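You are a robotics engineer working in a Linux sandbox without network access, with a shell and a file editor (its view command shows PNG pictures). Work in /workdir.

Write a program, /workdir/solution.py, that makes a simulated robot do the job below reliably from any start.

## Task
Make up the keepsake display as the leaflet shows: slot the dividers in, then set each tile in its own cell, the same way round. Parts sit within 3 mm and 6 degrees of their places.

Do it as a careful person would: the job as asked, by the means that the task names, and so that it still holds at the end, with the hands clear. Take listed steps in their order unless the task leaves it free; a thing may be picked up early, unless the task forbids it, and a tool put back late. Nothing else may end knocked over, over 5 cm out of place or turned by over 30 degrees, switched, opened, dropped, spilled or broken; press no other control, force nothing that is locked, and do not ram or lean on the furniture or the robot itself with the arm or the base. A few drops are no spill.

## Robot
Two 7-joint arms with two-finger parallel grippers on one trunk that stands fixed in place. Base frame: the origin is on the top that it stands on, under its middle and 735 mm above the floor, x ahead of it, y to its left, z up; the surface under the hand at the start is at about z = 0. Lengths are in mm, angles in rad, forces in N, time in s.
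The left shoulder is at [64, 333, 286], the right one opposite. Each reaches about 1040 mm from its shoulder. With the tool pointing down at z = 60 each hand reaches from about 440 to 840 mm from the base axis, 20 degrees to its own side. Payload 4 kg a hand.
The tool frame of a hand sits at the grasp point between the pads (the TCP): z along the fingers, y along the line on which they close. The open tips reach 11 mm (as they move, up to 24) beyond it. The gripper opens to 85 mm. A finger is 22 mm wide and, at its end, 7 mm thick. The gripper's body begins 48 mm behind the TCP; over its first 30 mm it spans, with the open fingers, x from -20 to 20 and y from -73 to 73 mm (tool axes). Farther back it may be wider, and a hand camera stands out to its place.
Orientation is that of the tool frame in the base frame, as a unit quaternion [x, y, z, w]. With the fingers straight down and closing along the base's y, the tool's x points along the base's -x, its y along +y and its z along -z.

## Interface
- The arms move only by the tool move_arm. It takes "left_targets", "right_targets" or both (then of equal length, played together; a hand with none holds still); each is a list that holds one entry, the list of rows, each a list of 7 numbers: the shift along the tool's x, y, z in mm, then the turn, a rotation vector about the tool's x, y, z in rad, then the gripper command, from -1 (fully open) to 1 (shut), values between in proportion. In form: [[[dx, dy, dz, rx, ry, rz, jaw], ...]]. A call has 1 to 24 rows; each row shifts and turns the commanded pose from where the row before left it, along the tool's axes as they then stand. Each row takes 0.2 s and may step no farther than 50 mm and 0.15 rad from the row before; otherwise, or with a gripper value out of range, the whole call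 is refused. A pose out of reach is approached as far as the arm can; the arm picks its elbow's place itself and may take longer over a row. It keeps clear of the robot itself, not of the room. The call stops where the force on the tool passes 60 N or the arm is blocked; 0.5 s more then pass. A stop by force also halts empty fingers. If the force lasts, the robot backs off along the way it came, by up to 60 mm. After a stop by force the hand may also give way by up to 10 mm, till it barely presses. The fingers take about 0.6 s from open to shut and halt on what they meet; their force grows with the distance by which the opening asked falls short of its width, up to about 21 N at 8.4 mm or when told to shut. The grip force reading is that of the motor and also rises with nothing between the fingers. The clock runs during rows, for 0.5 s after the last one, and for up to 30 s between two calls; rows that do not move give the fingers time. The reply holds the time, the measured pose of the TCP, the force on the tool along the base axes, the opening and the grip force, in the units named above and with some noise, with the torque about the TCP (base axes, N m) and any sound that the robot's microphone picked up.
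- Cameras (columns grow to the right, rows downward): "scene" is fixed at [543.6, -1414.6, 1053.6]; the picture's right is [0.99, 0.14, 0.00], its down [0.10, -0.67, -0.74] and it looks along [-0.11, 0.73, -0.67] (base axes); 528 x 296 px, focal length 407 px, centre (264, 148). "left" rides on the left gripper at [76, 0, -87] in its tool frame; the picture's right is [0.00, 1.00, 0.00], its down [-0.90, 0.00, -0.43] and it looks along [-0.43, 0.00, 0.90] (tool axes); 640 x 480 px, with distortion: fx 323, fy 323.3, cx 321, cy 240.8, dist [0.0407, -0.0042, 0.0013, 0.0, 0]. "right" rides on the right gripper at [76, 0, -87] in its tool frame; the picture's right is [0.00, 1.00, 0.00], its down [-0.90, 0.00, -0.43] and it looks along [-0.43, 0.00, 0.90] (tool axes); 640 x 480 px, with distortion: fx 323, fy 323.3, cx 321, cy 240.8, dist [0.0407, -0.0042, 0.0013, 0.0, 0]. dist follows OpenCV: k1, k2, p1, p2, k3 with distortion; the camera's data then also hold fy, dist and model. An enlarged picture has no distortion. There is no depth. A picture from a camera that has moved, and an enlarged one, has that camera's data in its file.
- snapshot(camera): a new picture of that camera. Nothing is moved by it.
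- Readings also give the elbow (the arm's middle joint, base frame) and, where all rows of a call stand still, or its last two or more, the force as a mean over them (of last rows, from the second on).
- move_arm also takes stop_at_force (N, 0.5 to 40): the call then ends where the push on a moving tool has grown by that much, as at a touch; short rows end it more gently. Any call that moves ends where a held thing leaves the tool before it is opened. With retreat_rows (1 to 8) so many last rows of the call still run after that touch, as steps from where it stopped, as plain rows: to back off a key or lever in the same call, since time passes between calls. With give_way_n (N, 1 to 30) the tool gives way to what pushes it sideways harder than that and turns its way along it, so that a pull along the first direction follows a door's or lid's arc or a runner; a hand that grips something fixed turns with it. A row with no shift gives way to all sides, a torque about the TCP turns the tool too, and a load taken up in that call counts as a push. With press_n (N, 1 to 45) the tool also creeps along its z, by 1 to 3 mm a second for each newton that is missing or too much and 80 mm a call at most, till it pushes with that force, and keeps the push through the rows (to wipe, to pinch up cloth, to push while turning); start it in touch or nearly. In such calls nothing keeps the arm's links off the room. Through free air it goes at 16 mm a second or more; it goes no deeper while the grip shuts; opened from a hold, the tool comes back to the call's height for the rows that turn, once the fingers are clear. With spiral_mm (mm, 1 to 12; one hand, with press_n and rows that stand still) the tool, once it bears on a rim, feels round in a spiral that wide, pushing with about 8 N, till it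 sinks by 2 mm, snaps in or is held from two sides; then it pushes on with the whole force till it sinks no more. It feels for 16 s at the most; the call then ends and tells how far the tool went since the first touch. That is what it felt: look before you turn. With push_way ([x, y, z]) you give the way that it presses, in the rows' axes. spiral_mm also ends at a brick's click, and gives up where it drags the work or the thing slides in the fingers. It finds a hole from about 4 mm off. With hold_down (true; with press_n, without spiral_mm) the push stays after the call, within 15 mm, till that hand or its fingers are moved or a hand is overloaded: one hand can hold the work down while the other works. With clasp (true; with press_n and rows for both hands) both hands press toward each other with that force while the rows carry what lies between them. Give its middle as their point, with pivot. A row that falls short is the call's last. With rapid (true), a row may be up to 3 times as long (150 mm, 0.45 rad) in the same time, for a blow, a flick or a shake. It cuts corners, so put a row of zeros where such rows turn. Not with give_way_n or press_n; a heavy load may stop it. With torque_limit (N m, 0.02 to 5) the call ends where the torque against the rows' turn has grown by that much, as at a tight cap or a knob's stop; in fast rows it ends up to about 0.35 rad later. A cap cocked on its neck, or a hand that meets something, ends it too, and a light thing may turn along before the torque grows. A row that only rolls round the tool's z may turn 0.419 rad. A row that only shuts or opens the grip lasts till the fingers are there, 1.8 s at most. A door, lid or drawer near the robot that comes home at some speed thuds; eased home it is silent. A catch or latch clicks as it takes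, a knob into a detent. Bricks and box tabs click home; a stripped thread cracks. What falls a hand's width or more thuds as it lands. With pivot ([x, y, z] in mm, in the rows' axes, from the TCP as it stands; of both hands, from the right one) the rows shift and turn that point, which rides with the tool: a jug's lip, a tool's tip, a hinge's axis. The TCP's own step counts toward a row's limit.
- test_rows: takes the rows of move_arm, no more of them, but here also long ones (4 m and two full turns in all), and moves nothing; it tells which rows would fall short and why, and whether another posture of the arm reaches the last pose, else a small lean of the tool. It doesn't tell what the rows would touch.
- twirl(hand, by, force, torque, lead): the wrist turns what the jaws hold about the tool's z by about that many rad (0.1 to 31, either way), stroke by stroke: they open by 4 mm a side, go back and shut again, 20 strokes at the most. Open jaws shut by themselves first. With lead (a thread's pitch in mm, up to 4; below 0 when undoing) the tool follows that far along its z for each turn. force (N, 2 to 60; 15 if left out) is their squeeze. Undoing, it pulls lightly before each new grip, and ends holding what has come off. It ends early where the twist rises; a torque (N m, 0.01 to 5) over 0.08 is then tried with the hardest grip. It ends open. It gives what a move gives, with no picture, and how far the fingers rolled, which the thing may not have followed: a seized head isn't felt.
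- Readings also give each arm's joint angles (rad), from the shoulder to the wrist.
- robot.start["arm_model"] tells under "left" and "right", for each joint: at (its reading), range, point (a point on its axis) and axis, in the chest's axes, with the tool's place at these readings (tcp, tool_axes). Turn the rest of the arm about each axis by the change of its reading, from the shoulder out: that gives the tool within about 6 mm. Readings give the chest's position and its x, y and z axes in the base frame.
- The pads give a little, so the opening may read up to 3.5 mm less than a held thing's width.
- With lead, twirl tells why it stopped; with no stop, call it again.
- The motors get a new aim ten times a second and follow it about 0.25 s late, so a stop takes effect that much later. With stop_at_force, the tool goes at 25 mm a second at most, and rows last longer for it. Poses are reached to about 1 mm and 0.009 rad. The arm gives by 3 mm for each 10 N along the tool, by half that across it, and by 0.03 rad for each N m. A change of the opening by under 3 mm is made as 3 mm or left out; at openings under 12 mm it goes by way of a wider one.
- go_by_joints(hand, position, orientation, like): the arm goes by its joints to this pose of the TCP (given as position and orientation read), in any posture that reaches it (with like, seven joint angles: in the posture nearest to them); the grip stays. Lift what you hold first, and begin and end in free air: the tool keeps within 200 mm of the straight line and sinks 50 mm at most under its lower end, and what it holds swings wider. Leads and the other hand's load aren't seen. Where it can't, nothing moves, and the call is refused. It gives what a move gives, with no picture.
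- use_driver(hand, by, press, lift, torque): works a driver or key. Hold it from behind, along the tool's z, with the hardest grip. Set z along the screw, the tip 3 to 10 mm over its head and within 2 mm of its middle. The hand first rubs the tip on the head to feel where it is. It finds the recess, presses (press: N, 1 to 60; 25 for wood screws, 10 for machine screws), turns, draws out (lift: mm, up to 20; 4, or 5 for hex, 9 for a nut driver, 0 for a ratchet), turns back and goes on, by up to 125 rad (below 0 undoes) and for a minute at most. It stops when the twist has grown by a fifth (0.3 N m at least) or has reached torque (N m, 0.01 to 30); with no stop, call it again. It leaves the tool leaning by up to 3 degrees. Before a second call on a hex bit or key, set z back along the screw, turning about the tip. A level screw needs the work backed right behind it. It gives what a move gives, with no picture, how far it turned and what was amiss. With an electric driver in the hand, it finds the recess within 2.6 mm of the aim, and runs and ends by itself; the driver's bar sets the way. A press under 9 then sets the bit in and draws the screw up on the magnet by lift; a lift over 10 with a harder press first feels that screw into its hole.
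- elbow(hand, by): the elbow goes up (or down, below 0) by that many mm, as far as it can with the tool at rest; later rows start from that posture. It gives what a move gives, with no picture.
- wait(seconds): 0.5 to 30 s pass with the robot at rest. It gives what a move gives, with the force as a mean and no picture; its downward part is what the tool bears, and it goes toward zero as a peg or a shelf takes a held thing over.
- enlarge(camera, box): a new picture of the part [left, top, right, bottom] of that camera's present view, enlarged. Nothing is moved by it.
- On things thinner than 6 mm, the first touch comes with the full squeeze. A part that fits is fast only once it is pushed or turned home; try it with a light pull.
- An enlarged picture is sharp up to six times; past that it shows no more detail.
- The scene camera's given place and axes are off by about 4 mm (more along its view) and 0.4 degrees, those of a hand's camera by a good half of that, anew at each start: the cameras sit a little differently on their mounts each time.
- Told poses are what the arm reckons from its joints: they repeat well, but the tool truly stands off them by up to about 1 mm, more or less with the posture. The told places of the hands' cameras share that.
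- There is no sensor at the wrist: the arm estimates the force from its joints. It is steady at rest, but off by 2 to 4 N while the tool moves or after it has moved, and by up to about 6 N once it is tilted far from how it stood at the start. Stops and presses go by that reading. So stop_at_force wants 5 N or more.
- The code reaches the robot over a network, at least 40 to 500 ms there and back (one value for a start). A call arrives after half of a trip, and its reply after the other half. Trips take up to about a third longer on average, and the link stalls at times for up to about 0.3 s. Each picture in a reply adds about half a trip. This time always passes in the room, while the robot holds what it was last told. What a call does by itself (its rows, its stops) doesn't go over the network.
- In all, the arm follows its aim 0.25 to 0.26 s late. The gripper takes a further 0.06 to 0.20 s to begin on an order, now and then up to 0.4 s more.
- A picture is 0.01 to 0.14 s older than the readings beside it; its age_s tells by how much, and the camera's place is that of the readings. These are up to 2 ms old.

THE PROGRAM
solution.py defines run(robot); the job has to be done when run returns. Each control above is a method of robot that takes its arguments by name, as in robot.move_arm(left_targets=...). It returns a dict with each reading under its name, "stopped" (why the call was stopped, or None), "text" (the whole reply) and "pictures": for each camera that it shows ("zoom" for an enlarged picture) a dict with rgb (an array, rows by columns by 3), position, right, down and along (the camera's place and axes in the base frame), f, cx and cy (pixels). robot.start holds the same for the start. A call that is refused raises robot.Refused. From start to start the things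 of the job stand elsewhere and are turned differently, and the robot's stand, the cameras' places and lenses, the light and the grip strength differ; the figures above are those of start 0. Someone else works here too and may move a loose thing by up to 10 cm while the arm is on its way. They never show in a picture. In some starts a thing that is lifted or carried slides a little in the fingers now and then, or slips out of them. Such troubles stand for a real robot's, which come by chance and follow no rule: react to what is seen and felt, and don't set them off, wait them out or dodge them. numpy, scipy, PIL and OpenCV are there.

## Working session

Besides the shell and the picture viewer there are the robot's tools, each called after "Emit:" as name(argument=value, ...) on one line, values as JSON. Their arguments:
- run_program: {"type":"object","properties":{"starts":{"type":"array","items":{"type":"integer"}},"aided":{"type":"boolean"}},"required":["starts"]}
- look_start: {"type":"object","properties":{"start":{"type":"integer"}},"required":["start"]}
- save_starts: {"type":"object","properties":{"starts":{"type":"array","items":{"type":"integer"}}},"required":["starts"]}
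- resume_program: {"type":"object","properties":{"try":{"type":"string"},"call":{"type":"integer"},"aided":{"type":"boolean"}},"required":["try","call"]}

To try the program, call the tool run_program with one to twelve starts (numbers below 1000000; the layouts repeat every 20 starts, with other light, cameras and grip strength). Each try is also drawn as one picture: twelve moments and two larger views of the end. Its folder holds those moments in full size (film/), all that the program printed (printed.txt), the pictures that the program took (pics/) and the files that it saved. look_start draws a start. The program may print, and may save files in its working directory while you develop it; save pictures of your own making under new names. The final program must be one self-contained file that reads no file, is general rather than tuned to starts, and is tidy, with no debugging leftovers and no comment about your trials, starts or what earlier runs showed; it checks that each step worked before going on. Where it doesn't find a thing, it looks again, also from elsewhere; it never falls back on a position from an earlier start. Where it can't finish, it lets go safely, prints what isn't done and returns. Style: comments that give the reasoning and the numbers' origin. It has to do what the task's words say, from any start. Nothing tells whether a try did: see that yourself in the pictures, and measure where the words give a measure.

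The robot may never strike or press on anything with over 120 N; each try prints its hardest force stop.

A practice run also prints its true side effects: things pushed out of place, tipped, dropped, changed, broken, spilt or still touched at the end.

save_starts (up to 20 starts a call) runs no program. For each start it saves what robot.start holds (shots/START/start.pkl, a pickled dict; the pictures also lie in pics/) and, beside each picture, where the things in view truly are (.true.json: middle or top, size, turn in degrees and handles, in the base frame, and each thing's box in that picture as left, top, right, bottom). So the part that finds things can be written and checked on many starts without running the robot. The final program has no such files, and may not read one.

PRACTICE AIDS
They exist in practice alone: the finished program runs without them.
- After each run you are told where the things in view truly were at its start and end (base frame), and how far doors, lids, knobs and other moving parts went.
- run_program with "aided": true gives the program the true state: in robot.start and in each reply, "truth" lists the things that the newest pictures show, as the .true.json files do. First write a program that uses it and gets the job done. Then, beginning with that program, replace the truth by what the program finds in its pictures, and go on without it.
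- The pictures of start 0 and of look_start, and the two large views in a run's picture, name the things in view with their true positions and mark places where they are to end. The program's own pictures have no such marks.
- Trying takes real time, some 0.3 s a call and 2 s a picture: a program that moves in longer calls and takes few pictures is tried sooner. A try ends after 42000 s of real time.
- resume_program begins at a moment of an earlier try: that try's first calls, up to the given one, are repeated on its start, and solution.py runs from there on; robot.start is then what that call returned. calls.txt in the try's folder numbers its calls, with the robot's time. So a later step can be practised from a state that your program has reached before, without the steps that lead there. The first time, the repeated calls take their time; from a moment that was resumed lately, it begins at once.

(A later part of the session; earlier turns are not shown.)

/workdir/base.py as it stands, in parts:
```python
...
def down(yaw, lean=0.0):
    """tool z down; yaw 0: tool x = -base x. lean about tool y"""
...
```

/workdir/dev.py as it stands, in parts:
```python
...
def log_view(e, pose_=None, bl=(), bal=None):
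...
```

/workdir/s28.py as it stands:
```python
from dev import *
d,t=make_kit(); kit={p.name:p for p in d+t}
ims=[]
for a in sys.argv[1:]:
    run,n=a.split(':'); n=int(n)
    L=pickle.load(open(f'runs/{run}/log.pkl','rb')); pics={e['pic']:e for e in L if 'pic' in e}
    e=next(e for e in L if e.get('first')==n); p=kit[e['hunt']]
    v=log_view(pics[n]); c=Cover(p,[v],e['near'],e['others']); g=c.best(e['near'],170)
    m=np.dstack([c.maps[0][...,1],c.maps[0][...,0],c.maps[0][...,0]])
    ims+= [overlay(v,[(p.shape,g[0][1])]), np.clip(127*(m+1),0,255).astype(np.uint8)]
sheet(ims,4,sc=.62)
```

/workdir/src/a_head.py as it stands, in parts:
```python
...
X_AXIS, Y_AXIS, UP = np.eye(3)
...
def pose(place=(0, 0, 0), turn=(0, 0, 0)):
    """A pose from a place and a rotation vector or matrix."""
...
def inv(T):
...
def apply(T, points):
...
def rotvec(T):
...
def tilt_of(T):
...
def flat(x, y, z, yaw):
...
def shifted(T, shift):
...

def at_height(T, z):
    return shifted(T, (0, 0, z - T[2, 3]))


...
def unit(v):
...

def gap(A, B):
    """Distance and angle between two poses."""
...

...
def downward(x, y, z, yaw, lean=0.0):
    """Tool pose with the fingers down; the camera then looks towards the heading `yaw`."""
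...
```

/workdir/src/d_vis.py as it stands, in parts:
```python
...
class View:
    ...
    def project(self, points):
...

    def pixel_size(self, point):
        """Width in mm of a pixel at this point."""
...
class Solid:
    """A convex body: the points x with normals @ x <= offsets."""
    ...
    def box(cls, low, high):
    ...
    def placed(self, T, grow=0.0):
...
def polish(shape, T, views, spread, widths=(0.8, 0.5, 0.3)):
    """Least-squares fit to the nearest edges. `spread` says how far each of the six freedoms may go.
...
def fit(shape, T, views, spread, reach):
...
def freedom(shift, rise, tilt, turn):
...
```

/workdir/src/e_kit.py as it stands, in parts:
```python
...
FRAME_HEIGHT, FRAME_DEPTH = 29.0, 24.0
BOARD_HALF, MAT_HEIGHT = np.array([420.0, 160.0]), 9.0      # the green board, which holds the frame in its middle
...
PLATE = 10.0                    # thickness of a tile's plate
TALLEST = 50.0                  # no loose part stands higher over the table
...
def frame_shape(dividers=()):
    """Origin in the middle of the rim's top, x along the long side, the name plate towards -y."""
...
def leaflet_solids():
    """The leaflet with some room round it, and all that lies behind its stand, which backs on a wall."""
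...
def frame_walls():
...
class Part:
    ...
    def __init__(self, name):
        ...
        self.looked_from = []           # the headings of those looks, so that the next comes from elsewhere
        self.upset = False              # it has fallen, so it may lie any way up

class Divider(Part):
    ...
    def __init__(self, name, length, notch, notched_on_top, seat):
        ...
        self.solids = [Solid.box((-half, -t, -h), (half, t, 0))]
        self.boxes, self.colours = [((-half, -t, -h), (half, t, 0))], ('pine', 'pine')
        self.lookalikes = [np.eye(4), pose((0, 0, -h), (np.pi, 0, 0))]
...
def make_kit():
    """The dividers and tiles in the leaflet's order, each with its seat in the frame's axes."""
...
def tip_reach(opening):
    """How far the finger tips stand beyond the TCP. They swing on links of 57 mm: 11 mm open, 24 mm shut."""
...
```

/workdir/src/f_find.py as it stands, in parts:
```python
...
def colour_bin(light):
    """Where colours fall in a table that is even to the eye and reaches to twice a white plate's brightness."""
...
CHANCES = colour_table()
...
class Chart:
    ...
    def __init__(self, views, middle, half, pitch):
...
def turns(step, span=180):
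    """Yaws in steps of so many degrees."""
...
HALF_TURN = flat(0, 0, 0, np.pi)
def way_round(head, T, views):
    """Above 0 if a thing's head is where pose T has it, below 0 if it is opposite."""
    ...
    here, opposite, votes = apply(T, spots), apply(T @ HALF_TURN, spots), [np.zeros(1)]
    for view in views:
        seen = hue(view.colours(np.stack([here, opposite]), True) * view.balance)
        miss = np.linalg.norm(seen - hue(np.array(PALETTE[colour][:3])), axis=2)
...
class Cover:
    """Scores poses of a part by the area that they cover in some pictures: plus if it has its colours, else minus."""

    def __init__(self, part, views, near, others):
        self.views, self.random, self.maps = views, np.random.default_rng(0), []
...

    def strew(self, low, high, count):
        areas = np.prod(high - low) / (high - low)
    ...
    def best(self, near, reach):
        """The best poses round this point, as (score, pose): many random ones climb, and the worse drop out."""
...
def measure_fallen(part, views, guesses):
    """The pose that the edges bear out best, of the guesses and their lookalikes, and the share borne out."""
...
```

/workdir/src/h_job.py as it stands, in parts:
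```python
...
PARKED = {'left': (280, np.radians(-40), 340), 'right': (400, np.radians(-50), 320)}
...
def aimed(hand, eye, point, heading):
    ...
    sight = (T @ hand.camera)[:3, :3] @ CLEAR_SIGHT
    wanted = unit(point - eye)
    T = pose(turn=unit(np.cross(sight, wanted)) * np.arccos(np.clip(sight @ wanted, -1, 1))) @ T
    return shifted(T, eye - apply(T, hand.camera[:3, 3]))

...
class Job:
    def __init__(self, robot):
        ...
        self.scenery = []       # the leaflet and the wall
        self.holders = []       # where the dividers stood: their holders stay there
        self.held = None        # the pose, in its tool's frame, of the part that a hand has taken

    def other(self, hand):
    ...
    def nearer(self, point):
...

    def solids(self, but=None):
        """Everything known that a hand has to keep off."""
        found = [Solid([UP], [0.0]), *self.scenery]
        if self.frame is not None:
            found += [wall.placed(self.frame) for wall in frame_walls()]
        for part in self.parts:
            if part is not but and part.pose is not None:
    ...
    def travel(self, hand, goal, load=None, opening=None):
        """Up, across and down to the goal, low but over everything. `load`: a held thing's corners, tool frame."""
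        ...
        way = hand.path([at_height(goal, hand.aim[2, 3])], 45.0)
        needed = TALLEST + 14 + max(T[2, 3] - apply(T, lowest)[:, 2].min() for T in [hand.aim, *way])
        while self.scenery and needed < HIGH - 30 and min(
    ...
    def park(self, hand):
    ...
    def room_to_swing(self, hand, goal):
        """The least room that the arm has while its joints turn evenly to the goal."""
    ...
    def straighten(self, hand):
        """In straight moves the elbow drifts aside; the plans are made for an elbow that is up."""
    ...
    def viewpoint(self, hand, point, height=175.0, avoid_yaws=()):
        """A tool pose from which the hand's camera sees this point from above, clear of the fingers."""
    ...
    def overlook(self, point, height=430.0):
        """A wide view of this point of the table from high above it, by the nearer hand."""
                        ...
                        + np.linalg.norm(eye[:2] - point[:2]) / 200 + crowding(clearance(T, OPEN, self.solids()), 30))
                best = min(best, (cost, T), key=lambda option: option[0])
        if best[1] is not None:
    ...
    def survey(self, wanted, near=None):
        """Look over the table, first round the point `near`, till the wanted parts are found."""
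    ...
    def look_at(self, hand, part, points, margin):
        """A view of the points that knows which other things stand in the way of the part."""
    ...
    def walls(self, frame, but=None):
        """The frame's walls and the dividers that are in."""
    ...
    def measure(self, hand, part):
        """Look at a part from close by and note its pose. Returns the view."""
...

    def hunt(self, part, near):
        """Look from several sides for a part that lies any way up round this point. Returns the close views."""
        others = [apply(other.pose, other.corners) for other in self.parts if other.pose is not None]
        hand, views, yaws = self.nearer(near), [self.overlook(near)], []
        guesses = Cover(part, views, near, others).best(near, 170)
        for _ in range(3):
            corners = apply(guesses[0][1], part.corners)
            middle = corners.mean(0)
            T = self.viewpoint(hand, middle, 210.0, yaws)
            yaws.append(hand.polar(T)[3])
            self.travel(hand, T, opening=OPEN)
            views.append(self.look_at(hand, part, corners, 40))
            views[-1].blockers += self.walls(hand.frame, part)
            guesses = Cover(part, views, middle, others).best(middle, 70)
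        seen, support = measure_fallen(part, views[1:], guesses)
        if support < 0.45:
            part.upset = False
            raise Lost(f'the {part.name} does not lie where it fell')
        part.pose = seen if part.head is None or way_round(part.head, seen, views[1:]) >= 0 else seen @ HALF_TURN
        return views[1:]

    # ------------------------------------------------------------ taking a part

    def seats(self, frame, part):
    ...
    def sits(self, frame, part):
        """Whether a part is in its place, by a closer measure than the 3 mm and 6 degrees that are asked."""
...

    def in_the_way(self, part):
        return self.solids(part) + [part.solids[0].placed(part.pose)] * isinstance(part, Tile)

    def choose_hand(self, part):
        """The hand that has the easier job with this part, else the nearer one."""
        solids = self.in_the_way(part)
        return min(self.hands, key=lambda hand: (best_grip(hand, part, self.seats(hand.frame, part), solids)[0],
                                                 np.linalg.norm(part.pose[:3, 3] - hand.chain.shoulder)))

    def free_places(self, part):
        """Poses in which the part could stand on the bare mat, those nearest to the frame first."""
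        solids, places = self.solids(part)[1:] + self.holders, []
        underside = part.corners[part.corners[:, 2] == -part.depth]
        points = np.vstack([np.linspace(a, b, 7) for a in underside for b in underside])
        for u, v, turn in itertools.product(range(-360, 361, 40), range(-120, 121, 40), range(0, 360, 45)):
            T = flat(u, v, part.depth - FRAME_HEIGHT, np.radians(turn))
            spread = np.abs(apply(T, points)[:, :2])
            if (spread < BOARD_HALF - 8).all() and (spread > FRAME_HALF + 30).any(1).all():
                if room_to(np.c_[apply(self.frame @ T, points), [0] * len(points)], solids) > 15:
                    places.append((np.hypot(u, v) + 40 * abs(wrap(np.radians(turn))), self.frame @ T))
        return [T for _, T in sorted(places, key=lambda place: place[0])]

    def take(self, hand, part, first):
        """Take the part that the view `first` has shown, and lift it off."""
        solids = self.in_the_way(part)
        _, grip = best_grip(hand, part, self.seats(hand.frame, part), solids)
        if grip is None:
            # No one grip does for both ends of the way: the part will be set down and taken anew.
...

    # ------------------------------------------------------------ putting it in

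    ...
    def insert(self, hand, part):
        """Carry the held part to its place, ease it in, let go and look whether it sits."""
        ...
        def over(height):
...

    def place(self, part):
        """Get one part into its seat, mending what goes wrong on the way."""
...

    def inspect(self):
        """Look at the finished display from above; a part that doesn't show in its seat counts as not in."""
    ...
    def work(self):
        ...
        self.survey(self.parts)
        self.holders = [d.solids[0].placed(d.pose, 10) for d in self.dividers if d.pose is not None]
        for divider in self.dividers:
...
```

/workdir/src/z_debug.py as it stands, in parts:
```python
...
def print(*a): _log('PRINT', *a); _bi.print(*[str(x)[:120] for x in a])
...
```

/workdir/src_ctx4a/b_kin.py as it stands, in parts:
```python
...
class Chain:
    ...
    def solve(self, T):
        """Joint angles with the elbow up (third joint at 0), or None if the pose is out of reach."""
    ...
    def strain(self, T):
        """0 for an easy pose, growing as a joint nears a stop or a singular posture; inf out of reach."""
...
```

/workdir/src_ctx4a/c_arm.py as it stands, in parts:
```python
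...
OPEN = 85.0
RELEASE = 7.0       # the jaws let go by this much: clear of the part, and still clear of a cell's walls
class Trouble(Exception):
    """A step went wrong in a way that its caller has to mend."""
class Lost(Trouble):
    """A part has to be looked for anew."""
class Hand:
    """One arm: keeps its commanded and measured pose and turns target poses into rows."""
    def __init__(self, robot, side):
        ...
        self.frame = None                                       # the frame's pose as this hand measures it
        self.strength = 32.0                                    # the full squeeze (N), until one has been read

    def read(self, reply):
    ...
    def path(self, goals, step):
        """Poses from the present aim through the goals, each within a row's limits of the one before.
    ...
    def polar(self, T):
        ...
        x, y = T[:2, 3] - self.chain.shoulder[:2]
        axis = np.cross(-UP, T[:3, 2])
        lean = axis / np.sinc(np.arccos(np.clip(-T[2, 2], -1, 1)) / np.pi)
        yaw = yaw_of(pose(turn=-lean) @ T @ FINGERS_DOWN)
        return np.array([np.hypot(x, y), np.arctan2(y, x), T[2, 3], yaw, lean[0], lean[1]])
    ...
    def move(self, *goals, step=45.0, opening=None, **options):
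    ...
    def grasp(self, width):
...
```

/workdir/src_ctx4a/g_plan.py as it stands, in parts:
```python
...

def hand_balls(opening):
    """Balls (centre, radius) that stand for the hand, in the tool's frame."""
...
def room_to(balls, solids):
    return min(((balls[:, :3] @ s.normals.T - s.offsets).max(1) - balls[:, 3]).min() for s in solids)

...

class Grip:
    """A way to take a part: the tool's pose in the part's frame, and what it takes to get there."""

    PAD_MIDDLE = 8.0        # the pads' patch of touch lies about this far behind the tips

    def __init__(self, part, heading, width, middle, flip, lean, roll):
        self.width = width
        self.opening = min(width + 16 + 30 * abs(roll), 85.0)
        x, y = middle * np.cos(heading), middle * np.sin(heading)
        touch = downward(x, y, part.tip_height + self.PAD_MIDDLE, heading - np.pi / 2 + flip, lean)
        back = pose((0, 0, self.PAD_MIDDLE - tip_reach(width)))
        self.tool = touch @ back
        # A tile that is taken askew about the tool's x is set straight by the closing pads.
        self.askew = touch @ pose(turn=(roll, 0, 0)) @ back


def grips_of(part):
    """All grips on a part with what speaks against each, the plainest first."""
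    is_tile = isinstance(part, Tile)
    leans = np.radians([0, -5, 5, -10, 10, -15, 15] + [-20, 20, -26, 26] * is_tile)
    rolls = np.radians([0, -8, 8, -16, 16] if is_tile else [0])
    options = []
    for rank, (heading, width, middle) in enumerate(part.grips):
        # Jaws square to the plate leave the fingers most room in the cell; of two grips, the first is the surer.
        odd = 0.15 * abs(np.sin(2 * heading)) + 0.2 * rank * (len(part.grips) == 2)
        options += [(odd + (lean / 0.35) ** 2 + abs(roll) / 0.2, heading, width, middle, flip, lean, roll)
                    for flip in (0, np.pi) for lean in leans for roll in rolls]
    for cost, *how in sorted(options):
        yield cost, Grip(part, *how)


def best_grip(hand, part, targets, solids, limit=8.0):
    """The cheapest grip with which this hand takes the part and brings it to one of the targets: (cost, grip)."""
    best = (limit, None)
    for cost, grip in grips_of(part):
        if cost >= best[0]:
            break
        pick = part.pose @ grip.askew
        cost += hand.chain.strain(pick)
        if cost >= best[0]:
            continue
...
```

View /workdir/v/a.png

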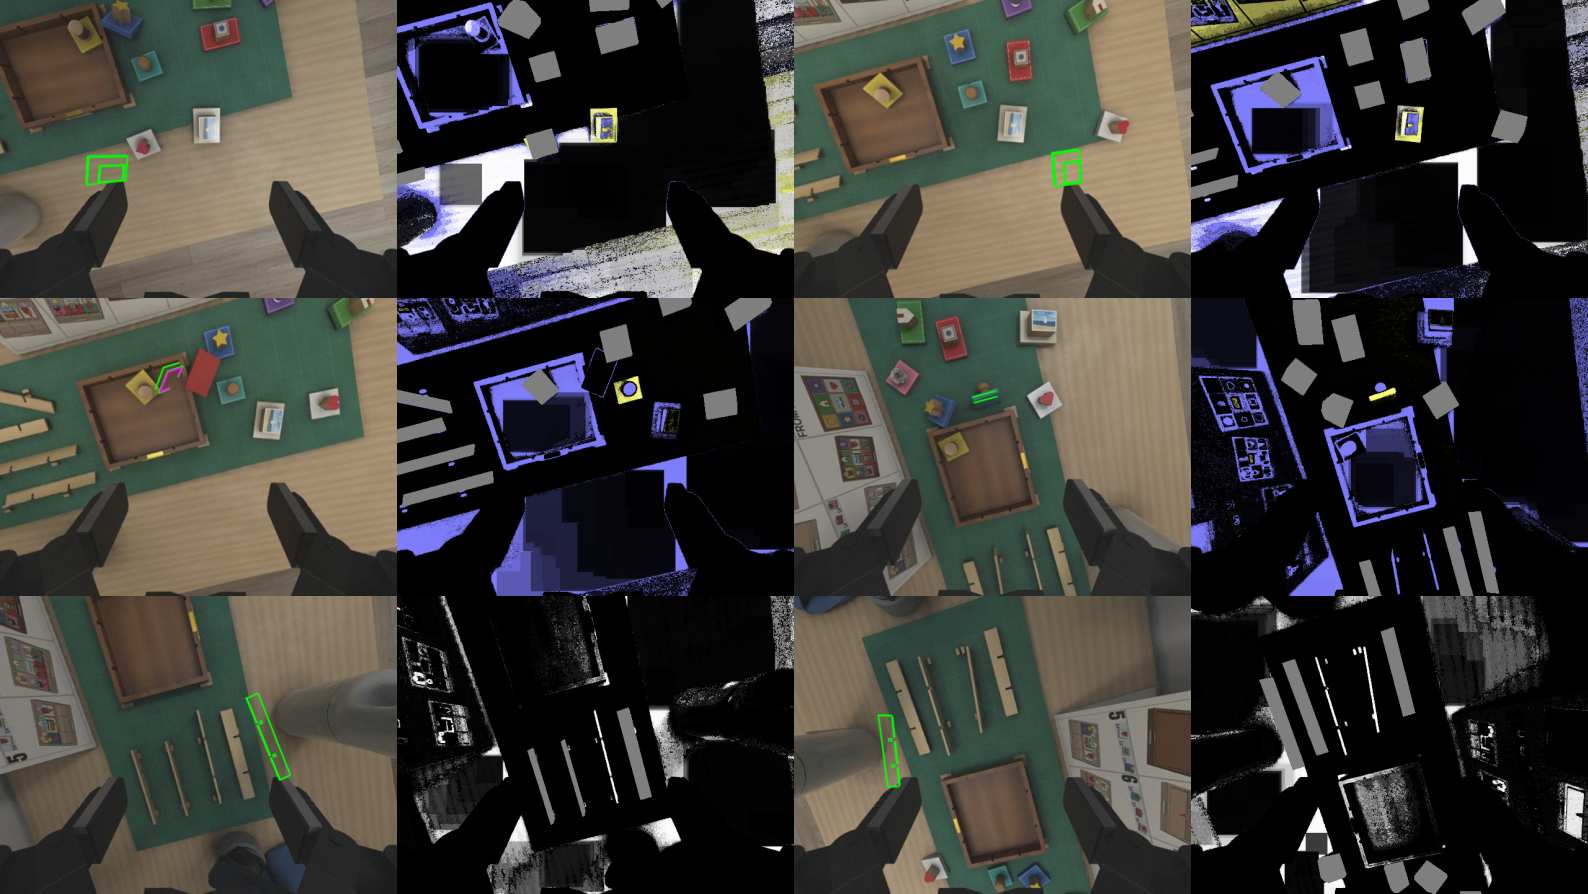

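```bash
cd /workdir && python3 - <<'E'
s=open('/workdir/src/f_find.py').read()
a=s.index("        for view in views:\n            bins = colour_bin(view.light"); b=s.index("    def strew(")
new='''        mat = apply(frame, [(x, y, -FRAME_HEIGHT) for x in np.linspace(-1, 1, 30) * BOARD_HALF[0]
                            for y in np.linspace(-1, 1, 12) * BOARD_HALF[1]])
        for view in views:
            bins = colour_bin(view.light * view.balance)
            # The table's and the frame's colours count neither way, and no area much broader than the part counts.
            worth = {'pine': 0.5 + 0.5 * view.area_of(mat), 'brown': 0.5}
            broad = np.ones((round((2.6 * np.sort(self.half)[1] + 15) / view.pixel_size(near)),) * 2)
            body, top = [sum(cv2.morphologyEx(CHANCES[name][bins], cv2.MORPH_TOPHAT, broad) * worth.get(name, 1)
                             for name in set(names.split())) for names in part.colours]
            # A plate and its keepsake may hide each other, and known things may hide both: that counts neither way.
            gain = 2 * np.dstack([np.maximum(body, top / 2), np.maximum(top, body / 2)]) - 1
            for corners in others:
                gain[view.area_of(corners)] = 0
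            self.maps.append(gain.astype(np.float32))

'''
s=s[:a]+new+s[b:]
s=s.replace("def __init__(self, part, views, near, others):","def __init__(self, part, views, near, frame, others):")
open('/workdir/src/f_find.py','w').write(s)
s=open('/workdir/src/d_vis.py').read()
s=s.replace('''    def pixel_size(self, point):''','''    def area_of(self, points):
        """Which pixels the convex body with these corners covers."""
        outline = cv2.convexHull(self.project(points).astype(np.int32))
        return cv2.fillConvexPoly(np.zeros(self.image.shape[:2], np.uint8), outline, 1) > 0

    def pixel_size(self, point):''')
open('/workdir/src/d_vis.py','w').write(s)
for f in ('s27.py','s28.py'):
    s=open(f).read().replace("e['near'],e['others'])","e['near'],flat(385,-301,38,-np.pi/4),e['others'])"); open(f,'w').write(s)
E
python3 s27.py
```

```text
016_start7 23 long divider 84 err 298 BAD [] fell 87
016_start7 35 short divider 285 err 173 BAD [] fell 56
016_start7 83 toy block 841 err 11 OK [841] fell 77
016_start7 89 cork 0 err 203 BAD [] fell 49
016_start8 88 cork 342 err 11 OK [342] fell 83
016_start13 88 cork 417 err 130 BAD [383] fell 41
bad 4
```

```bash
cd /workdir && python3 - <<'E'
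s=open('/workdir/src/f_find.py').read()
s=s.replace("{'pine': 0.5 + 0.5 * view.area_of(mat), 'brown': 0.5}","{'pine': 0.3 + 0.7 * view.area_of(mat), 'brown': 0.3}")
s=s.replace("gain = 2 * np.dstack([np.maximum(body, top / 2), np.maximum(top, body / 2)]) - 1","gain = 1.5 * np.dstack([np.maximum(body, top / 3), np.maximum(top, body / 3)]) - 0.5")
open('/workdir/src/f_find.py','w').write(s)
s=open('/workdir/src/e_kit.py').read()
s=s.replace("('pine', 'pine')","('pine brown', 'pine')"); open('/workdir/src/e_kit.py','w').write(s)
E
python3 s27.py; python3 s28.py 016_start13:88 016_start7:89 016_start7:23 016_start7:35
```

```text
016_start7 23 long divider 671 err 11 OK [671] fell 87
016_start7 35 short divider 1350 err 242 BAD [] fell 56
016_start7 89 cork 357 err 20 OK [357] fell 49
016_start8 88 cork 795 err 9 OK [795] fell 83
016_start13 88 cork 709 err 16 OK [709] fell 41
bad 1
```

View /workdir/v/a.png

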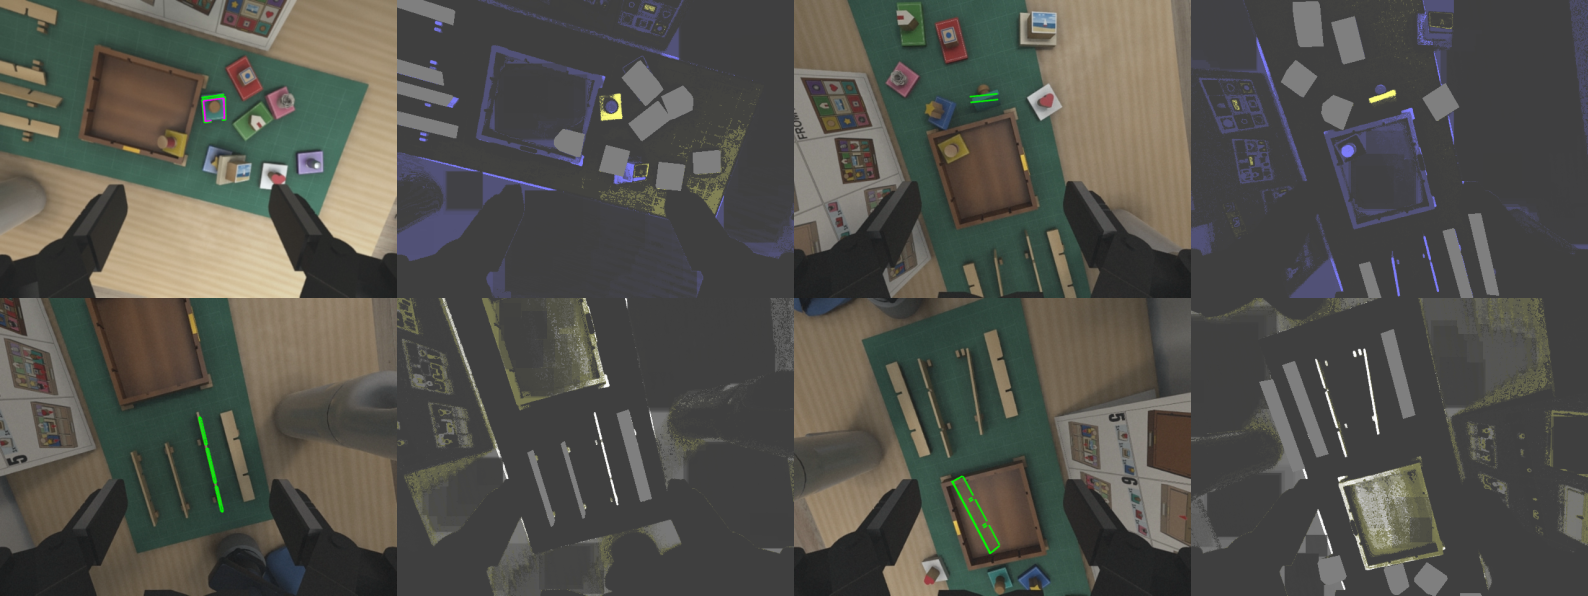

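```bash
cd /workdir && cat > s29.py <<'E'
from dev import *
d,t=make_kit(); kit={p.name:p for p in d+t}; F=flat(385,-301,38,-np.pi/4)
bad=0;n=0
for run in sys.argv[1:] or ('016_start0','016_start7','016_start8','016_start13'):
    L=pickle.load(open(f'runs/{run}/log.pkl','rb')); pics={e['pic']:e for e in L if 'pic' in e}
    for i,e in enumerate(L):
        if 'hunt' not in e: continue
        tr=next((x for x in L[i:] if 'truth' in x),None); f=next((x for x in L[i:] if x.get('who')=='measure_fallen'),None)
        if tr is None: continue
        p=kit[e['hunt']]; key=p.name if isinstance(p,Divider) else p.name.split()[-1]
        cs=[x for x in tr['truth'] if key in x['name'] and all(np.linalg.norm(o.mean(0)[:2]-x['centre'][:2])>8 for o in e['others'])]
        mid=apply(f['T0'],p.corners).mean(0); c=min(cs,key=lambda x:np.linalg.norm(x['centre'][:2]-mid[:2]))
        if np.linalg.norm(c['centre'][:2]-mid[:2])>50: continue
        vs=[log_view(pics[e['first']])]+[log_view(pics[k],P,b) for k,P,b in zip(f['n'],f['poses'],f['bl'])]
        t0=time.time(); g=Cover(p,vs,mid,F,e['others']).best(mid,70); T,s=measure_fallen(p,vs[1:],g)
        tilt=np.degrees(np.arccos(T[2,2])); ok=abs(tilt-c['tilt'])<6 and s>.45; bad+=not ok; n+=1
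        if not ok or s<.65: print(run,f['n'],p.name,'s %.2f tilt %.0f true %.0f guess %.0f'%(s,tilt,c['tilt'],np.degrees(np.arccos(g[0][1][2,2]))),'OK' if ok else 'BAD','%.1fs'%(time.time()-t0))
print('bad',bad,'of',n)
E
python3 s29.py; python3 -c "
import pickle
s=pickle.load(open('/workdir/shots/0/start.pkl','rb')); print(s['arm_model']['left']['range'])"
```

```text
016_start8 [83, 84, 85] toy block s 0.40 tilt 22 true 158 guess 19 BAD 3.2s
bad 1 of 33
[[-3.05433, 3.05433], [-2.19911, 2.19911], [-3.05433, 3.05433], [0.03491, 2.53073], [-3.05433, 3.05433], [-2.04204, 2.04204], [-3.05433, 3.05433]]
```

```bash
cd /workdir && cp -r src src_ctx5a && python3 - <<'E'
import re
def sub(f, old, new, count=1):
    s=open(f).read(); assert old in s, (f, old[:60]); open(f,'w').write(s.replace(old,new,count))
def between(f, a, b, new):
    s=open(f).read(); i=s.index(a); j=s.index(b,i) if b else len(s); open(f,'w').write(s[:i]+new+s[j:])

sub('src/a_head.py','''def gap(A, B):''','''def turn_between(a, b):
    """The rotation vector of the shortest turn from one unit vector to another."""
    return np.cross(a, b) / np.sinc(np.arccos(np.clip(a @ b, -1, 1)) / np.pi)


def gap(A, B):''')
sub('src/a_head.py','''def at_height(T, z):''','''def backed(tool, distance):
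    """A tool pose drawn back along its fingers."""
    return tool @ pose((0, 0, -distance))


def at_height(T, z):''')
sub('src/c_arm.py','''        axis = np.cross(-UP, T[:3, 2])
        lean = axis / np.sinc(np.arccos(np.clip(-T[2, 2], -1, 1)) / np.pi)
''','''        lean = turn_between(-UP, T[:3, 2])
''')
sub('src/c_arm.py','''        self.strength = 32.0 ''','''        self.held = None                                        # the pose of the part it has taken, tool frame
        self.strength = 32.0 ''')

between('src/g_plan.py','class Grip:',None,'''class Grip:
    """A way to take a part. `touch` is the tool's frame, set where the pads touch, in the part's frame."""

    PAD_MIDDLE = 8.0        # the pads' patch of touch lies about this far behind the tips

    def __init__(self, cost, touch, width, roll=0.0, by_edges=False):
        self.cost, self.width, self.by_edges = cost, width, by_edges
        self.opening = min(width + 16 + 30 * abs(roll), OPEN)
        self.tool = backed(touch, tip_reach(width) - self.PAD_MIDDLE)
        # A part that is taken askew about the tool's x is set straight by the closing pads.
        self.askew = backed(touch @ pose(turn=(roll, 0, 0)), tip_reach(width) - self.PAD_MIDDLE)


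def grips_of(part):
    """The grips from above, with which a part can go into the frame."""
    is_tile = isinstance(part, Tile)
    leans = np.radians([0, -5, 5, -10, 10, -15, 15] + [-20, 20, -26, 26] * is_tile)
    rolls = np.radians([0, -8, 8, -16, 16] if is_tile else [0, -15, 15, -30, 30])
    grips = []
    for rank, (heading, width, middle) in enumerate(part.grips):
        # Jaws square to the plate leave the fingers most room in the cell; of two grips, the first is the surer.
        odd = 0.15 * abs(np.sin(2 * heading)) + 0.2 * rank * (len(part.grips) == 2)
        place = (middle * np.cos(heading), middle * np.sin(heading), part.tip_height + Grip.PAD_MIDDLE)
        grips += [Grip(odd + (lean / 0.35) ** 2 + abs(roll) / 0.2, downward(*place, heading + side, lean), width, roll)
                  for side in (-np.pi / 2, np.pi / 2) for lean in leans for roll in rolls]
    return grips


def edge_grips_of(part):
    """The grips across the edges of a part that has fallen over. They serve only to turn it up."""
    grips = []
    if isinstance(part, Tile):
        # The pads take the plate 12 mm from the edge that is towards the hand. The less they lean, the better.
        for quarter, lean in itertools.product(range(4), np.radians([*range(-140, -20, 10), *range(30, 150, 10)])):
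            length, width = np.roll(part.size, quarter)
            touch = pose((np.sign(lean) * (12 - length / 2), 0, -PLATE / 2)) @ downward(0, 0, 0, 0, lean)
            grips.append(Grip(lean ** 2, flat(0, 0, 0, quarter * np.pi / 2) @ touch, width, by_edges=True))
    else:
        # The fingers come straight down till just over the lowest corner, and leave the middle to the other hand.
        heading = np.arctan2(part.pose[1, 0], part.pose[0, 0])
        for x, flip in itertools.product((-60, -40, 40, 60), (0, np.pi)):
            section = apply(part.pose, part.corners * (0, 1, 1) + (x, 0, 0))
            tips = max(section[:, 2].min(), MAT_HEIGHT) + 0.6
            touch = downward(*section.mean(0)[:2], tips + Grip.PAD_MIDDLE, heading + flip)
            grips.append(Grip(abs(x) / 100, inv(part.pose) @ touch, np.ptp(section @ touch[:3, 1]), by_edges=True))
    return grips


def best_grip(hand, part, grips, targets, solids, limit):
    """The cheapest grip with which this hand takes the part and can bring it to one of the targets: (cost, grip)."""
    best = (limit, None)
    for grip in sorted(grips, key=lambda grip: grip.cost):
        pick = part.pose @ grip.askew
        cost = grip.cost + 2 * tilt_of(pick) ** 4
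        if cost < best[0]:
            cost += hand.chain.strain(pick)
        if cost < best[0]:
            room = min(clearance(pick, grip.opening, solids), clearance(backed(pick, STAND_OFF), OPEN, solids))
            cost += crowding(room, 6.0) + hand.chain.strain(shifted(pick, (0, 0, 60))) / 2
        for target in targets:
            if cost < best[0]:
                best = min(best, (cost + hand.chain.strain(target @ grip.tool), grip), key=by_cost)
    return best


def tipped(held, share):
    """A held part's lean from upright: none at share 0, and at 1 so much that the fingers point straight down."""
    return pose(turn=share * turn_between(inv(held)[:3, 2], -UP))
''')
sub('src/g_plan.py','''def hand_balls(opening):''','''STAND_OFF = 45.0    # from this far back the hand takes a last look at a part


def by_cost(option):
    return option[0]


def hand_balls(opening):''')

H='src/h_job.py'
s=open(H).read()
s=s.replace("key=lambda option: option[0]","key=by_cost").replace("        self.held = None        # the pose, in its tool's frame, of the part that a hand has taken\n","").replace("self.held","hand.held")
s=s.replace("self.holders = []       # where the dividers stood: their holders stay there","self.holders = []       # the blocks that the dividers came in")
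open(H,'w').write(s)
sub(H,'''    wanted = unit(point - eye)
    T = pose(turn=unit(np.cross(sight, wanted)) * np.arccos(np.clip(sight @ wanted, -1, 1))) @ T
''','''    T = pose(turn=turn_between(sight, unit(point - eye))) @ T
''')
sub(H,'''        found = [Solid([UP], [0.0]), *self.scenery]
        if self.frame is not None:
            found += [wall.placed(self.frame) for wall in frame_walls()]
''','''        found = [*self.scenery, *self.holders]
        if self.frame is not None:
            found += [wall.placed(self.frame) for wall in frame_walls()]
''')
sub(H,'''    def solids(self, but=None):
        """Everything known that a hand has to keep off."""''','''    def solids(self, but=None):
        """Everything known that stands on the table."""''')
sub(H,'''        needed = TALLEST + 14 + max(''','''        tops = [apply(part.pose, part.corners)[:, 2].max() for part in self.parts if part.pose is not None]
        needed = max([TALLEST, *tops]) + 14 + max(''')
between(H,'    def hunt(self, part, near):','    # ------------------------------------------------------------ taking a part','''    def hunt(self, part, near):
        """Look from several sides for a part that lies any way up round this point. Returns the close views."""
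        others = [apply(other.pose, other.corners) for other in self.parts if other.pose is not None]
        hand, near, yaws = self.nearer(near), near * (1, 1, 0), []
        views = [self.overlook(near + side * 70 * self.frame[:3, 0]) for side in (-1, 1)]
        guesses = Cover(part, views, near, self.frame, others).best(near, 170)
        for _ in range(3):
            corners = apply(guesses[0][1], part.corners)
            middle = corners.mean(0)
            T = self.viewpoint(hand, middle, 210.0, yaws)
            yaws.append(hand.polar(T)[3])
            self.travel(hand, T, opening=OPEN)
            views.append(self.look_at(hand, part, corners, 40))
            views[-1].blockers += self.walls(hand.frame, part)
            guesses = Cover(part, views, middle, self.frame, others).best(middle, 70)
        close = views[2:]
        seen, support = measure_fallen(part, close, guesses)
        if support < 0.5:
            raise Lost(f'the {part.name} does not show round there')
        part.pose = seen if part.head is None or way_round(part.head, seen, close) >= 0 else seen @ HALF_TURN
        return close

''')
between(H,'    def in_the_way(self, part):','    def free_places(self, part):','''    def in_the_way(self, part):
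        """What the fingers must keep off as they take this part or set it down, the table and the mat included."""
        mat = Solid.box((*-BOARD_HALF, -FRAME_HEIGHT - MAT_HEIGHT), (*BOARD_HALF, -FRAME_HEIGHT - 1))
        return [Solid([UP], [0.0]), mat.placed(self.frame), *self.solids(part)]

    def plan(self, part, preferred=None):
        """The hand and the grip with which to take a part. Without a grip, it is the nearer hand."""
        solids = self.in_the_way(part) + [part.solids[0].placed(part.pose)] * isinstance(part, Tile)

        def ways():
            yield grips_of(part), lambda hand: self.seats(hand.frame, part), 8.0
            # If no one grip does for both ends of the way, the part will be set down and taken anew.
            places = self.free_places(part)[:40]
            yield grips_of(part), lambda hand: places, 12.0
            if part.pose[2, 2] < np.cos(0.3):
                yield edge_grips_of(part), lambda hand: [part.pose], 16.0

        for grips, targets, limit in ways():
            options = []
            for hand in self.hands:
                cost, grip = best_grip(hand, part, grips, targets(hand), solids, limit)
                options += [(cost - 2 * (hand is preferred), hand, grip)] * (grip is not None)
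            if options:
                return min(options, key=by_cost)[1:]
        return self.nearer(part.pose[:3, 3]), None

''')
sub(H,"solids, places = self.solids(part)[1:] + self.holders, []","solids, places = self.solids(part), []")
between(H,'    def take(self, hand, part, first):','    # ------------------------------------------------------------ putting it in','''    def take(self, hand, part, grip, views):
        """Take the part that these views have shown, and lift it off."""
        self.straighten(hand)
        self.travel(hand, backed(part.pose @ grip.askew, STAND_OFF), opening=OPEN)
        last = self.look_at(hand, part, apply(part.pose, part.corners), 20)
        last.blockers += self.walls(hand.frame, part)
        spread = freedom(3, 2, 0.08, 0.05) if isinstance(part, Tile) else freedom(3, 0.5, 0.002, 0.03)
        seen, support = fit(part.shape, part.pose, [last], spread / 2, 4)
        if support < 0.45 or gap(seen, part.pose)[0] > 3.5:
            raise Lost(f'the {part.name} has moved')
        part.pose, _ = polish(part.shape, seen, [*views, last], spread)
        if part.head and not grip.by_edges and way_round(part.head, part.pose, [*views, last]) < 0:
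            raise Trouble(f'it is not clear which way round the {part.name} lies')
        pick = part.pose @ grip.askew
        hand.set_jaws(grip.opening)
        if hand.line_up(backed(pick, 22), [(0, 0, 0)]):
            hand.move(pick, step=3.0, stop_at_force=8)
        if gap(hand.now, pick)[0] > 3:
            raise Lost(f'the fingers met something on the way to the {part.name}')
        if not hand.grasp(grip.width):
            hand.set_jaws(grip.opening)
            raise Lost(f'the {part.name} is not between the fingers')
        # The pads centre the part between them and set it square to them.
        found, expected = inv(hand.now) @ part.pose, inv(grip.tool)
        hand.held, part.pose = pose((found[0, 3], expected[1, 3], found[2, 3]), expected[:3, :3]), None
        hand.move(shifted(hand.aim, (0, 0, 16)), step=6.0)
        if not hand.holding():
            raise Lost(f'the {part.name} has slipped out')

    def let_go(self, hand, part):
        """Open the jaws a little, draw them off the part, and open them fully above it."""
        part.pose, hand.held = hand.now @ hand.held, None
        hand.set_jaws(hand.opening + RELEASE)
        hand.move(backed(hand.aim, 20), step=8.0)
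        hand.move(shifted(hand.aim, (0, 0, 35)), opening=OPEN)

    def put_down(self, hand, part):
        """Set the held part on a free place of the mat, as upright as the arm can hold it.

        A tile is so flat that it comes to stand from a lean of up to 50 degrees.
        """
        solids, places, best = self.in_the_way(part), self.free_places(part), (np.inf, None)
        for share in np.linspace(0, 1, 11):
            lean = tipped(hand.held, share)
            lean = at_height(lean, -part.depth - apply(lean, part.corners)[:, 2].min())
            for rank, T in enumerate(places):
                tool = T @ lean @ inv(hand.held)
                cost = rank / 40 + 8 * np.linalg.norm(rotvec(lean)) + 10 * tilt_of(tool) ** 4
                if cost < best[0]:
                    cost += crowding(clearance(tool, hand.opening + RELEASE, solids), 3.0)
                if cost < best[0]:
                    best = min(best, (cost + hand.chain.strain(tool), tool), key=by_cost)
        if best[1] is not None:
            self.travel(hand, shifted(best[1], (0, 0, 25)), apply(hand.held, part.corners))
        hand.move(shifted(hand.aim, (0, 0, -2 - apply(hand.now @ hand.held, part.corners)[:, 2].min())),
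                  step=2.5, stop_at_force=6)
        self.let_go(hand, part)
        if part.pose[2, 2] < np.cos(0.1):
            part.fallen = True

    def hand_over(self, giver, part):
        """Pass a divider that is held by its edges to the other hand, which takes it by its faces. Returns that hand.

        They meet high over the free end of the mat, each leaning by 45 degrees.
        """
        taker, best = self.other(giver), (np.inf, None)
        for *place, yaw, grip in itertools.product((-290, -220), (40, 110), (130, 210), turns(20, 360),
                                                   [grip for grip in grips_of(part) if grip.cost < 0.01]):
            T = self.frame @ flat(*place, yaw) @ tipped(giver.held, 0.5)
            tools, cost = (T @ inv(giver.held), backed(T @ grip.tool, 90), T @ grip.tool), 0.0
            for hand, tool in zip((giver, taker, taker), tools):
                if cost < best[0]:
                    cost += hand.chain.strain(tool)
                if cost < best[0]:
                    cost += crowding(room_to(hand.body(hand.chain.solve(tool)), self.scenery), 50)
            best = min(best, (cost, (grip, *tools)), key=by_cost)
        if best[1] is None:
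            raise Trouble(f'there is no place to hand the {part.name} over')
        grip, offer, wait, _ = best[1]
        self.park(taker)
        self.travel(giver, offer, apply(giver.held, part.corners))
        if self.room_to_swing(taker, wait) < 10 or not taker.swing(wait):
            raise Trouble(f'the {taker.side} hand cannot come to the {part.name}')
        T = giver.now @ giver.held
        took = (taker.move(backed(T @ grip.tool, 25), opening=30.0)
                and taker.move(T @ grip.tool, step=3.0, stop_at_force=8) and taker.grasp(grip.width))
        keeper, leaver = (taker, giver) if took else (giver, taker)
        keeper.held, leaver.held = inv(keeper.now) @ T, None
        leaver.set_jaws(leaver.opening + 2 * RELEASE)
        leaver.move(backed(leaver.aim, 80), step=15.0)
        self.park(leaver)
        if not took:
            raise Trouble(f'the {taker.side} hand did not get the {part.name}')
        return taker

''')
between(H,'    def place(self, part):','    def inspect(self):','''    def locate(self, part, near):
        """Find a part round this point or anywhere else, and measure it. Returns the hand that looked and its views."""
        if part.fallen:
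            part.pose, part.fallen = None, False
            return self.nearer(near), self.hunt(part, near)
        if part.pose is None:
            self.survey([part], near)
        if part.pose is None:
            raise Lost(f'the {part.name} was not found')
        hand, _ = self.plan(part)
        return hand, [self.measure(hand, part)]

    def place(self, part):
        """Get one part into its seat, mending what goes wrong on the way."""
        near, hunted = self.frame[:3, 3], True
        for _ in range(10):
            near = near if part.pose is None else part.pose[:3, 3]
            # A part that keeps not being found upright may lie on its side, and the other way about.
            hunted = part.fallen = part.fallen or part.pose is None and not hunted
            try:
                hand, views = self.locate(part, near)
                near = part.pose[:3, 3]
                if not self.sits(hand.frame, part):
                    hand, grip = self.plan(part, hand)
                    if grip is None:
                        raise Lost(f'the {part.name} is out of reach')
                    self.take(hand, part, grip, views)
                    if grip.by_edges and isinstance(part, Tile):
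                        raise Trouble(f'the {part.name} has to be stood up first')
                    self.insert(self.hand_over(hand, part) if grip.by_edges else hand, part)
                part.pose, part.seated = self.frame @ part.seat, True
                self.frame_shape = frame_shape([divider for divider in self.dividers if divider.seated])
                return
            except Trouble as trouble:
                print(f'Trying again: {trouble}.')
                if isinstance(trouble, Lost):
                    part.pose = None
                near = self.recover(part, near)

    def recover(self, part, near):
        """Free the hands and lift them clear. Returns the point round which the part is to be looked for."""
        for hand in self.hands:
            if hand.held is not None and hand.holding():
                with contextlib.suppress(Trouble):
                    self.put_down(hand, part)
            if hand.held is not None and not hand.holding():
                near, hand.held, part.fallen = apply(hand.now, hand.held[:3, 3]), None, True
            if hand.held is not None:
                raise Trouble(f'the {part.name} cannot be set down')
            if hand.now[2, 3] < 110:
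                hand.move(shifted(hand.aim, (0, 0, 50)))
            hand.set_jaws(OPEN)
        return near

''')
sub(H,"self.holders = [d.solids[0].placed(d.pose, 10) for d in self.dividers if d.pose is not None]","self.holders = [block.placed(d.pose, 1.0) for d in self.dividers if d.pose is not None for block in d.holders]")
sub('src/e_kit.py',"        self.upset = False              # it has fallen, so it may lie any way up","        self.fallen = False             # it may lie any way up")
E
grep -n "self.solids(" src/h_job.py
```

```text
98:        best, solids = (np.inf, None), self.solids()
127:                        + np.linalg.norm(eye[:2] - point[:2]) / 200 + crowding(clearance(T, OPEN, self.solids()), 30))
284:        return [Solid([UP], [0.0]), mat.placed(self.frame), *self.solids(part)]
309:        solids, places = self.solids(part), []
```

```bash
cd /workdir && python3 - <<'E'
def sub(f, old, new, count=1):
    s=open(f).read(); assert old in s, (f, old[:60]); open(f,'w').write(s.replace(old,new,count))
H='src/h_job.py'
sub('src/g_plan.py',"    return min(((balls[:, :3] @ s.normals.T - s.offsets).max(1) - balls[:, 3]).min() for s in solids)","    return min([((balls[:, :3] @ s.normals.T - s.offsets).max(1) - balls[:, 3]).min() for s in solids], default=np.inf)")
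sub(H,"near, hunted = self.frame[:3, 3], True","near, misses = self.frame[:3, 3], 0")
sub(H,'''            # A part that keeps not being found upright may lie on its side, and the other way about.
            hunted = part.fallen = part.fallen or part.pose is None and not hunted
''','')
sub(H,'''                if isinstance(trouble, Lost):
                    part.pose = None
''','''                if isinstance(trouble, Lost):
                    # Every other time, it is looked for as if it had fallen over.
                    misses += 1
                    part.pose, part.fallen = None, misses % 2 == 0
''')
E
cat > s30.py <<'E'
from dev import *
class R:
    start=pickle.load(open('shots/0/start.pkl','rb')); Refused=KeyError
class Stop(Exception): pass
job=Job(R); F=job.frame=flat(385,-301,38,-np.pi/4)
for h in job.hands: h.frame=F
job.scenery=[s.placed(F@pose((0,200,-38))) for s in leaflet_solids()]
for d,v in zip(job.dividers,(-115,-45,25,95)): d.pose=F@pose((-275,v,-5))
job.holders=[b.placed(d.pose,1.) for d in job.dividers for b in d.holders]
def park(h):
    r,b,z=PARKED[h.side]; x,y=h.chain.shoulder[:2]+r*np.array([np.cos(b),np.sin(b)]); h.now=h.aim=downward(x,y,z,b+np.pi); h.joints=h.chain.solve(h.now)
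def travel(h,goal,*a,**k):
    way=h.path([at_height(h.aim,100),goal],45.); bad=sum(h.chain.solve(T) is None or h.chain.strain(T)==np.inf for T in way)
    h.now=h.aim=goal; h.joints=h.chain.solve(goal); print('   travel',h.side,goal[:3,3].round(),'tilt %.0f'%np.degrees(tilt_of(goal)),'strain %.2f'%h.chain.strain(goal),'bad on way',bad,len(way))
job.park=park; job.travel=travel
def swing(self,T): print('   swing',self.side,T[:3,3].round(),'tilt %.0f'%np.degrees(tilt_of(T)),'strain %.2f room %.0f'%(self.chain.strain(T),job.room_to_swing(self,T)),self.chain.solve(T).round(2)); raise Stop
Hand.swing=swing
def stop(*a,**k): raise Stop
Hand.move=stop
p=job.dividers[0]
if __name__=='__main__':
  for u,v,z,roll,yaw in [(-275,-80,-27,90,0),(-275,-80,-27,-90,0),(-275,-115,-17,90,0),(-275,-115,-17,-90,0),(-200,130,-27,90,5),(-200,130,-27,-90,0),(0,0,2,90,90),(0,0,2,-90,20),(0,0,-22,90,20),(-275,-80,-21,50,0),(-275,-80,-21,125,0),(-275,-80,-21,65,0)]:
    for h in job.hands: park(h)
    p.pose=F@flat(u,v,z,np.radians(yaw))@pose(turn=(np.radians(roll),0,0))@pose((0,0,12))
    t0=time.time(); hand,grip=job.plan(p); print((u,v,z,roll,yaw),hand.side,grip and (grip.by_edges,round(grip.width,1),round(grip.cost,2),'tilt %.0f'%np.degrees(tilt_of(p.pose@grip.askew))),'%.1fs'%(time.time()-t0))
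    if grip and grip.by_edges:
        hand.now=hand.aim=p.pose@grip.tool; hand.joints=hand.chain.solve(hand.now); hand.held=inv(grip.tool); p.pose=None; t0=time.time()
        try: job.hand_over(hand,p)
        except Stop: print('   %.1fs'%(time.time()-t0))
        except Trouble as e: print('   ',e)
E
python3 s30.py
```

```text
(-275, -80, -27, 90, 0) right None 0.3s
(-275, -80, -27, -90, 0) right None 0.4s
(-275, -115, -17, 90, 0) left (True, np.float64(24.0), 0.4, 'tilt 0') 0.3s
   travel left [242. -35. 175.] tilt 45 strain 0.02 bad on way 0 40
    the right hand cannot come to the long divider
(-275, -115, -17, -90, 0) left (True, np.float64(24.0), 0.4, 'tilt 0') 0.4s
   travel left [181. -30. 175.] tilt 45 strain 0.18 bad on way 0 10
   swing right [278. -62. 238.] tilt 45 strain 0.09 room 42 [ 0.58  0.65  0.    1.47 -0.35  1.73 -1.99]
   0.4s
(-200, 130, -27, 90, 5) left (True, np.float64(24.0), 0.4, 'tilt 0') 0.4s
   travel left [181. -30. 175.] tilt 45 strain 0.18 bad on way 0 31
   swing right [278. -62. 238.] tilt 45 strain 0.09 room 42 [ 0.58  0.65  0.    1.47 -0.35  1.73 -1.99]
   0.4s
(-200, 130, -27, -90, 0) left (True, np.float64(24.0), 0.4, 'tilt 0') 0.3s
   travel left [242. -35. 175.] tilt 45 strain 0.02 bad on way 0 18
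    the right hand cannot come to the long divider
(0, 0, 2, 90, 90) right (True, np.float64(24.0), 0.4, 'tilt 0') 0.3s
   travel right [247. -94. 175.] tilt 45 strain 0.00 bad on way 0 16
    the left hand cannot come to the long divider
(0, 0, 2, -90, 20) right (True, np.float64(24.0), 0.4, 'tilt 0') 0.4s
   travel right [213. -21. 175.] tilt 45 strain 0.00 bad on way 0 20
    the left hand cannot come to the long divider
(0, 0, -22, 90, 20) left (True, np.float64(24.0), 0.4, 'tilt 0') 0.3s
   travel left [242. -35. 175.] tilt 45 strain 0.02 bad on way 0 14
    the right hand cannot come to the long divider
(-275, -80, -21, 50, 0) right None 0.3s
(-275, -80, -21, 125, 0) right None 0.4s
(-275, -80, -21, 65, 0) right None 0.2s
```

```bash
cd /workdir && sed -i 's/backed(T @ grip.tool, 90)/backed(T @ grip.tool, 170)/' src/h_job.py && sed -i 's/self.opening = min(width + 16 + 30 \* abs(roll), OPEN)/self.opening = min(width + (9 if by_edges else 16) + 30 * abs(roll), OPEN)/' src/g_plan.py && python3 s30.py
```

```text
(-275, -80, -27, 90, 0) left (True, np.float64(24.0), 0.4, 'tilt 0') 0.3s
   travel left [242. -35. 175.] tilt 45 strain 0.02 bad on way 0 12
    the right hand cannot come to the long divider
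(-275, -80, -27, -90, 0) right None 0.4s
(-275, -115, -17, 90, 0) left (True, np.float64(24.0), 0.4, 'tilt 0') 0.3s
   travel left [242. -35. 175.] tilt 45 strain 0.02 bad on way 0 40
    the right hand cannot come to the long divider
(-275, -115, -17, -90, 0) left (True, np.float64(24.0), 0.4, 'tilt 0') 0.4s
   travel left [ 221. -113.  175.] tilt 45 strain 0.15 bad on way 0 18
    the right hand cannot come to the long divider
(-200, 130, -27, 90, 5) left (True, np.float64(24.0), 0.4, 'tilt 0') 0.4s
   travel left [ 221. -113.  175.] tilt 45 strain 0.15 bad on way 0 12
    the right hand cannot come to the long divider
(-200, 130, -27, -90, 0) left (True, np.float64(24.0), 0.4, 'tilt 0') 0.3s
   travel left [242. -35. 175.] tilt 45 strain 0.02 bad on way 0 18
    the right hand cannot come to the long divider
(0, 0, 2, 90, 90) right (True, np.float64(24.0), 0.4, 'tilt 0') 0.3s
   travel right [ 236. -105.  175.] tilt 45 strain 0.00 bad on way 0 19
   swing left [ 82. -79. 295.] tilt 45 strain 0.04 room 53 [ 2.    0.47  0.    1.58  0.66  1.55 -0.69]
   0.5s
(0, 0, 2, -90, 20) right (True, np.float64(24.0), 0.4, 'tilt 0') 0.4s
   travel right [229. -26. 175.] tilt 45 strain 0.00 bad on way 0 17
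   swing left [ 82. -79. 295.] tilt 45 strain 0.04 room 32 [ 2.    0.47  0.    1.58  0.66  1.55 -0.69]
   0.5s
(0, 0, -22, 90, 20) left (True, np.float64(24.0), 0.4, 'tilt 0') 0.3s
   travel left [242. -35. 175.] tilt 45 strain 0.02 bad on way 0 14
    the right hand cannot come to the long divider
(-275, -80, -21, 50, 0) left (True, np.float64(21.0), 0.4, 'tilt 0') 0.3s
   travel left [241. -42. 172.] tilt 25 strain 0.00 bad on way 0 13
    the right hand cannot come to the long divider
(-275, -80, -21, 125, 0) left (True, np.float64(22.0), 0.4, 'tilt 0') 0.4s
   travel left [ 236. -105.  170.] tilt 63 strain 0.26 bad on way 0 12
    the right hand cannot come to the long divider
(-275, -80, -21, 65, 0) left (True, np.float64(23.4), 0.4, 'tilt 0') 0.2s
   travel left [ 198. -109.  172.] tilt 33 strain 0.00 bad on way 0 13
    the right hand cannot come to the long divider
```

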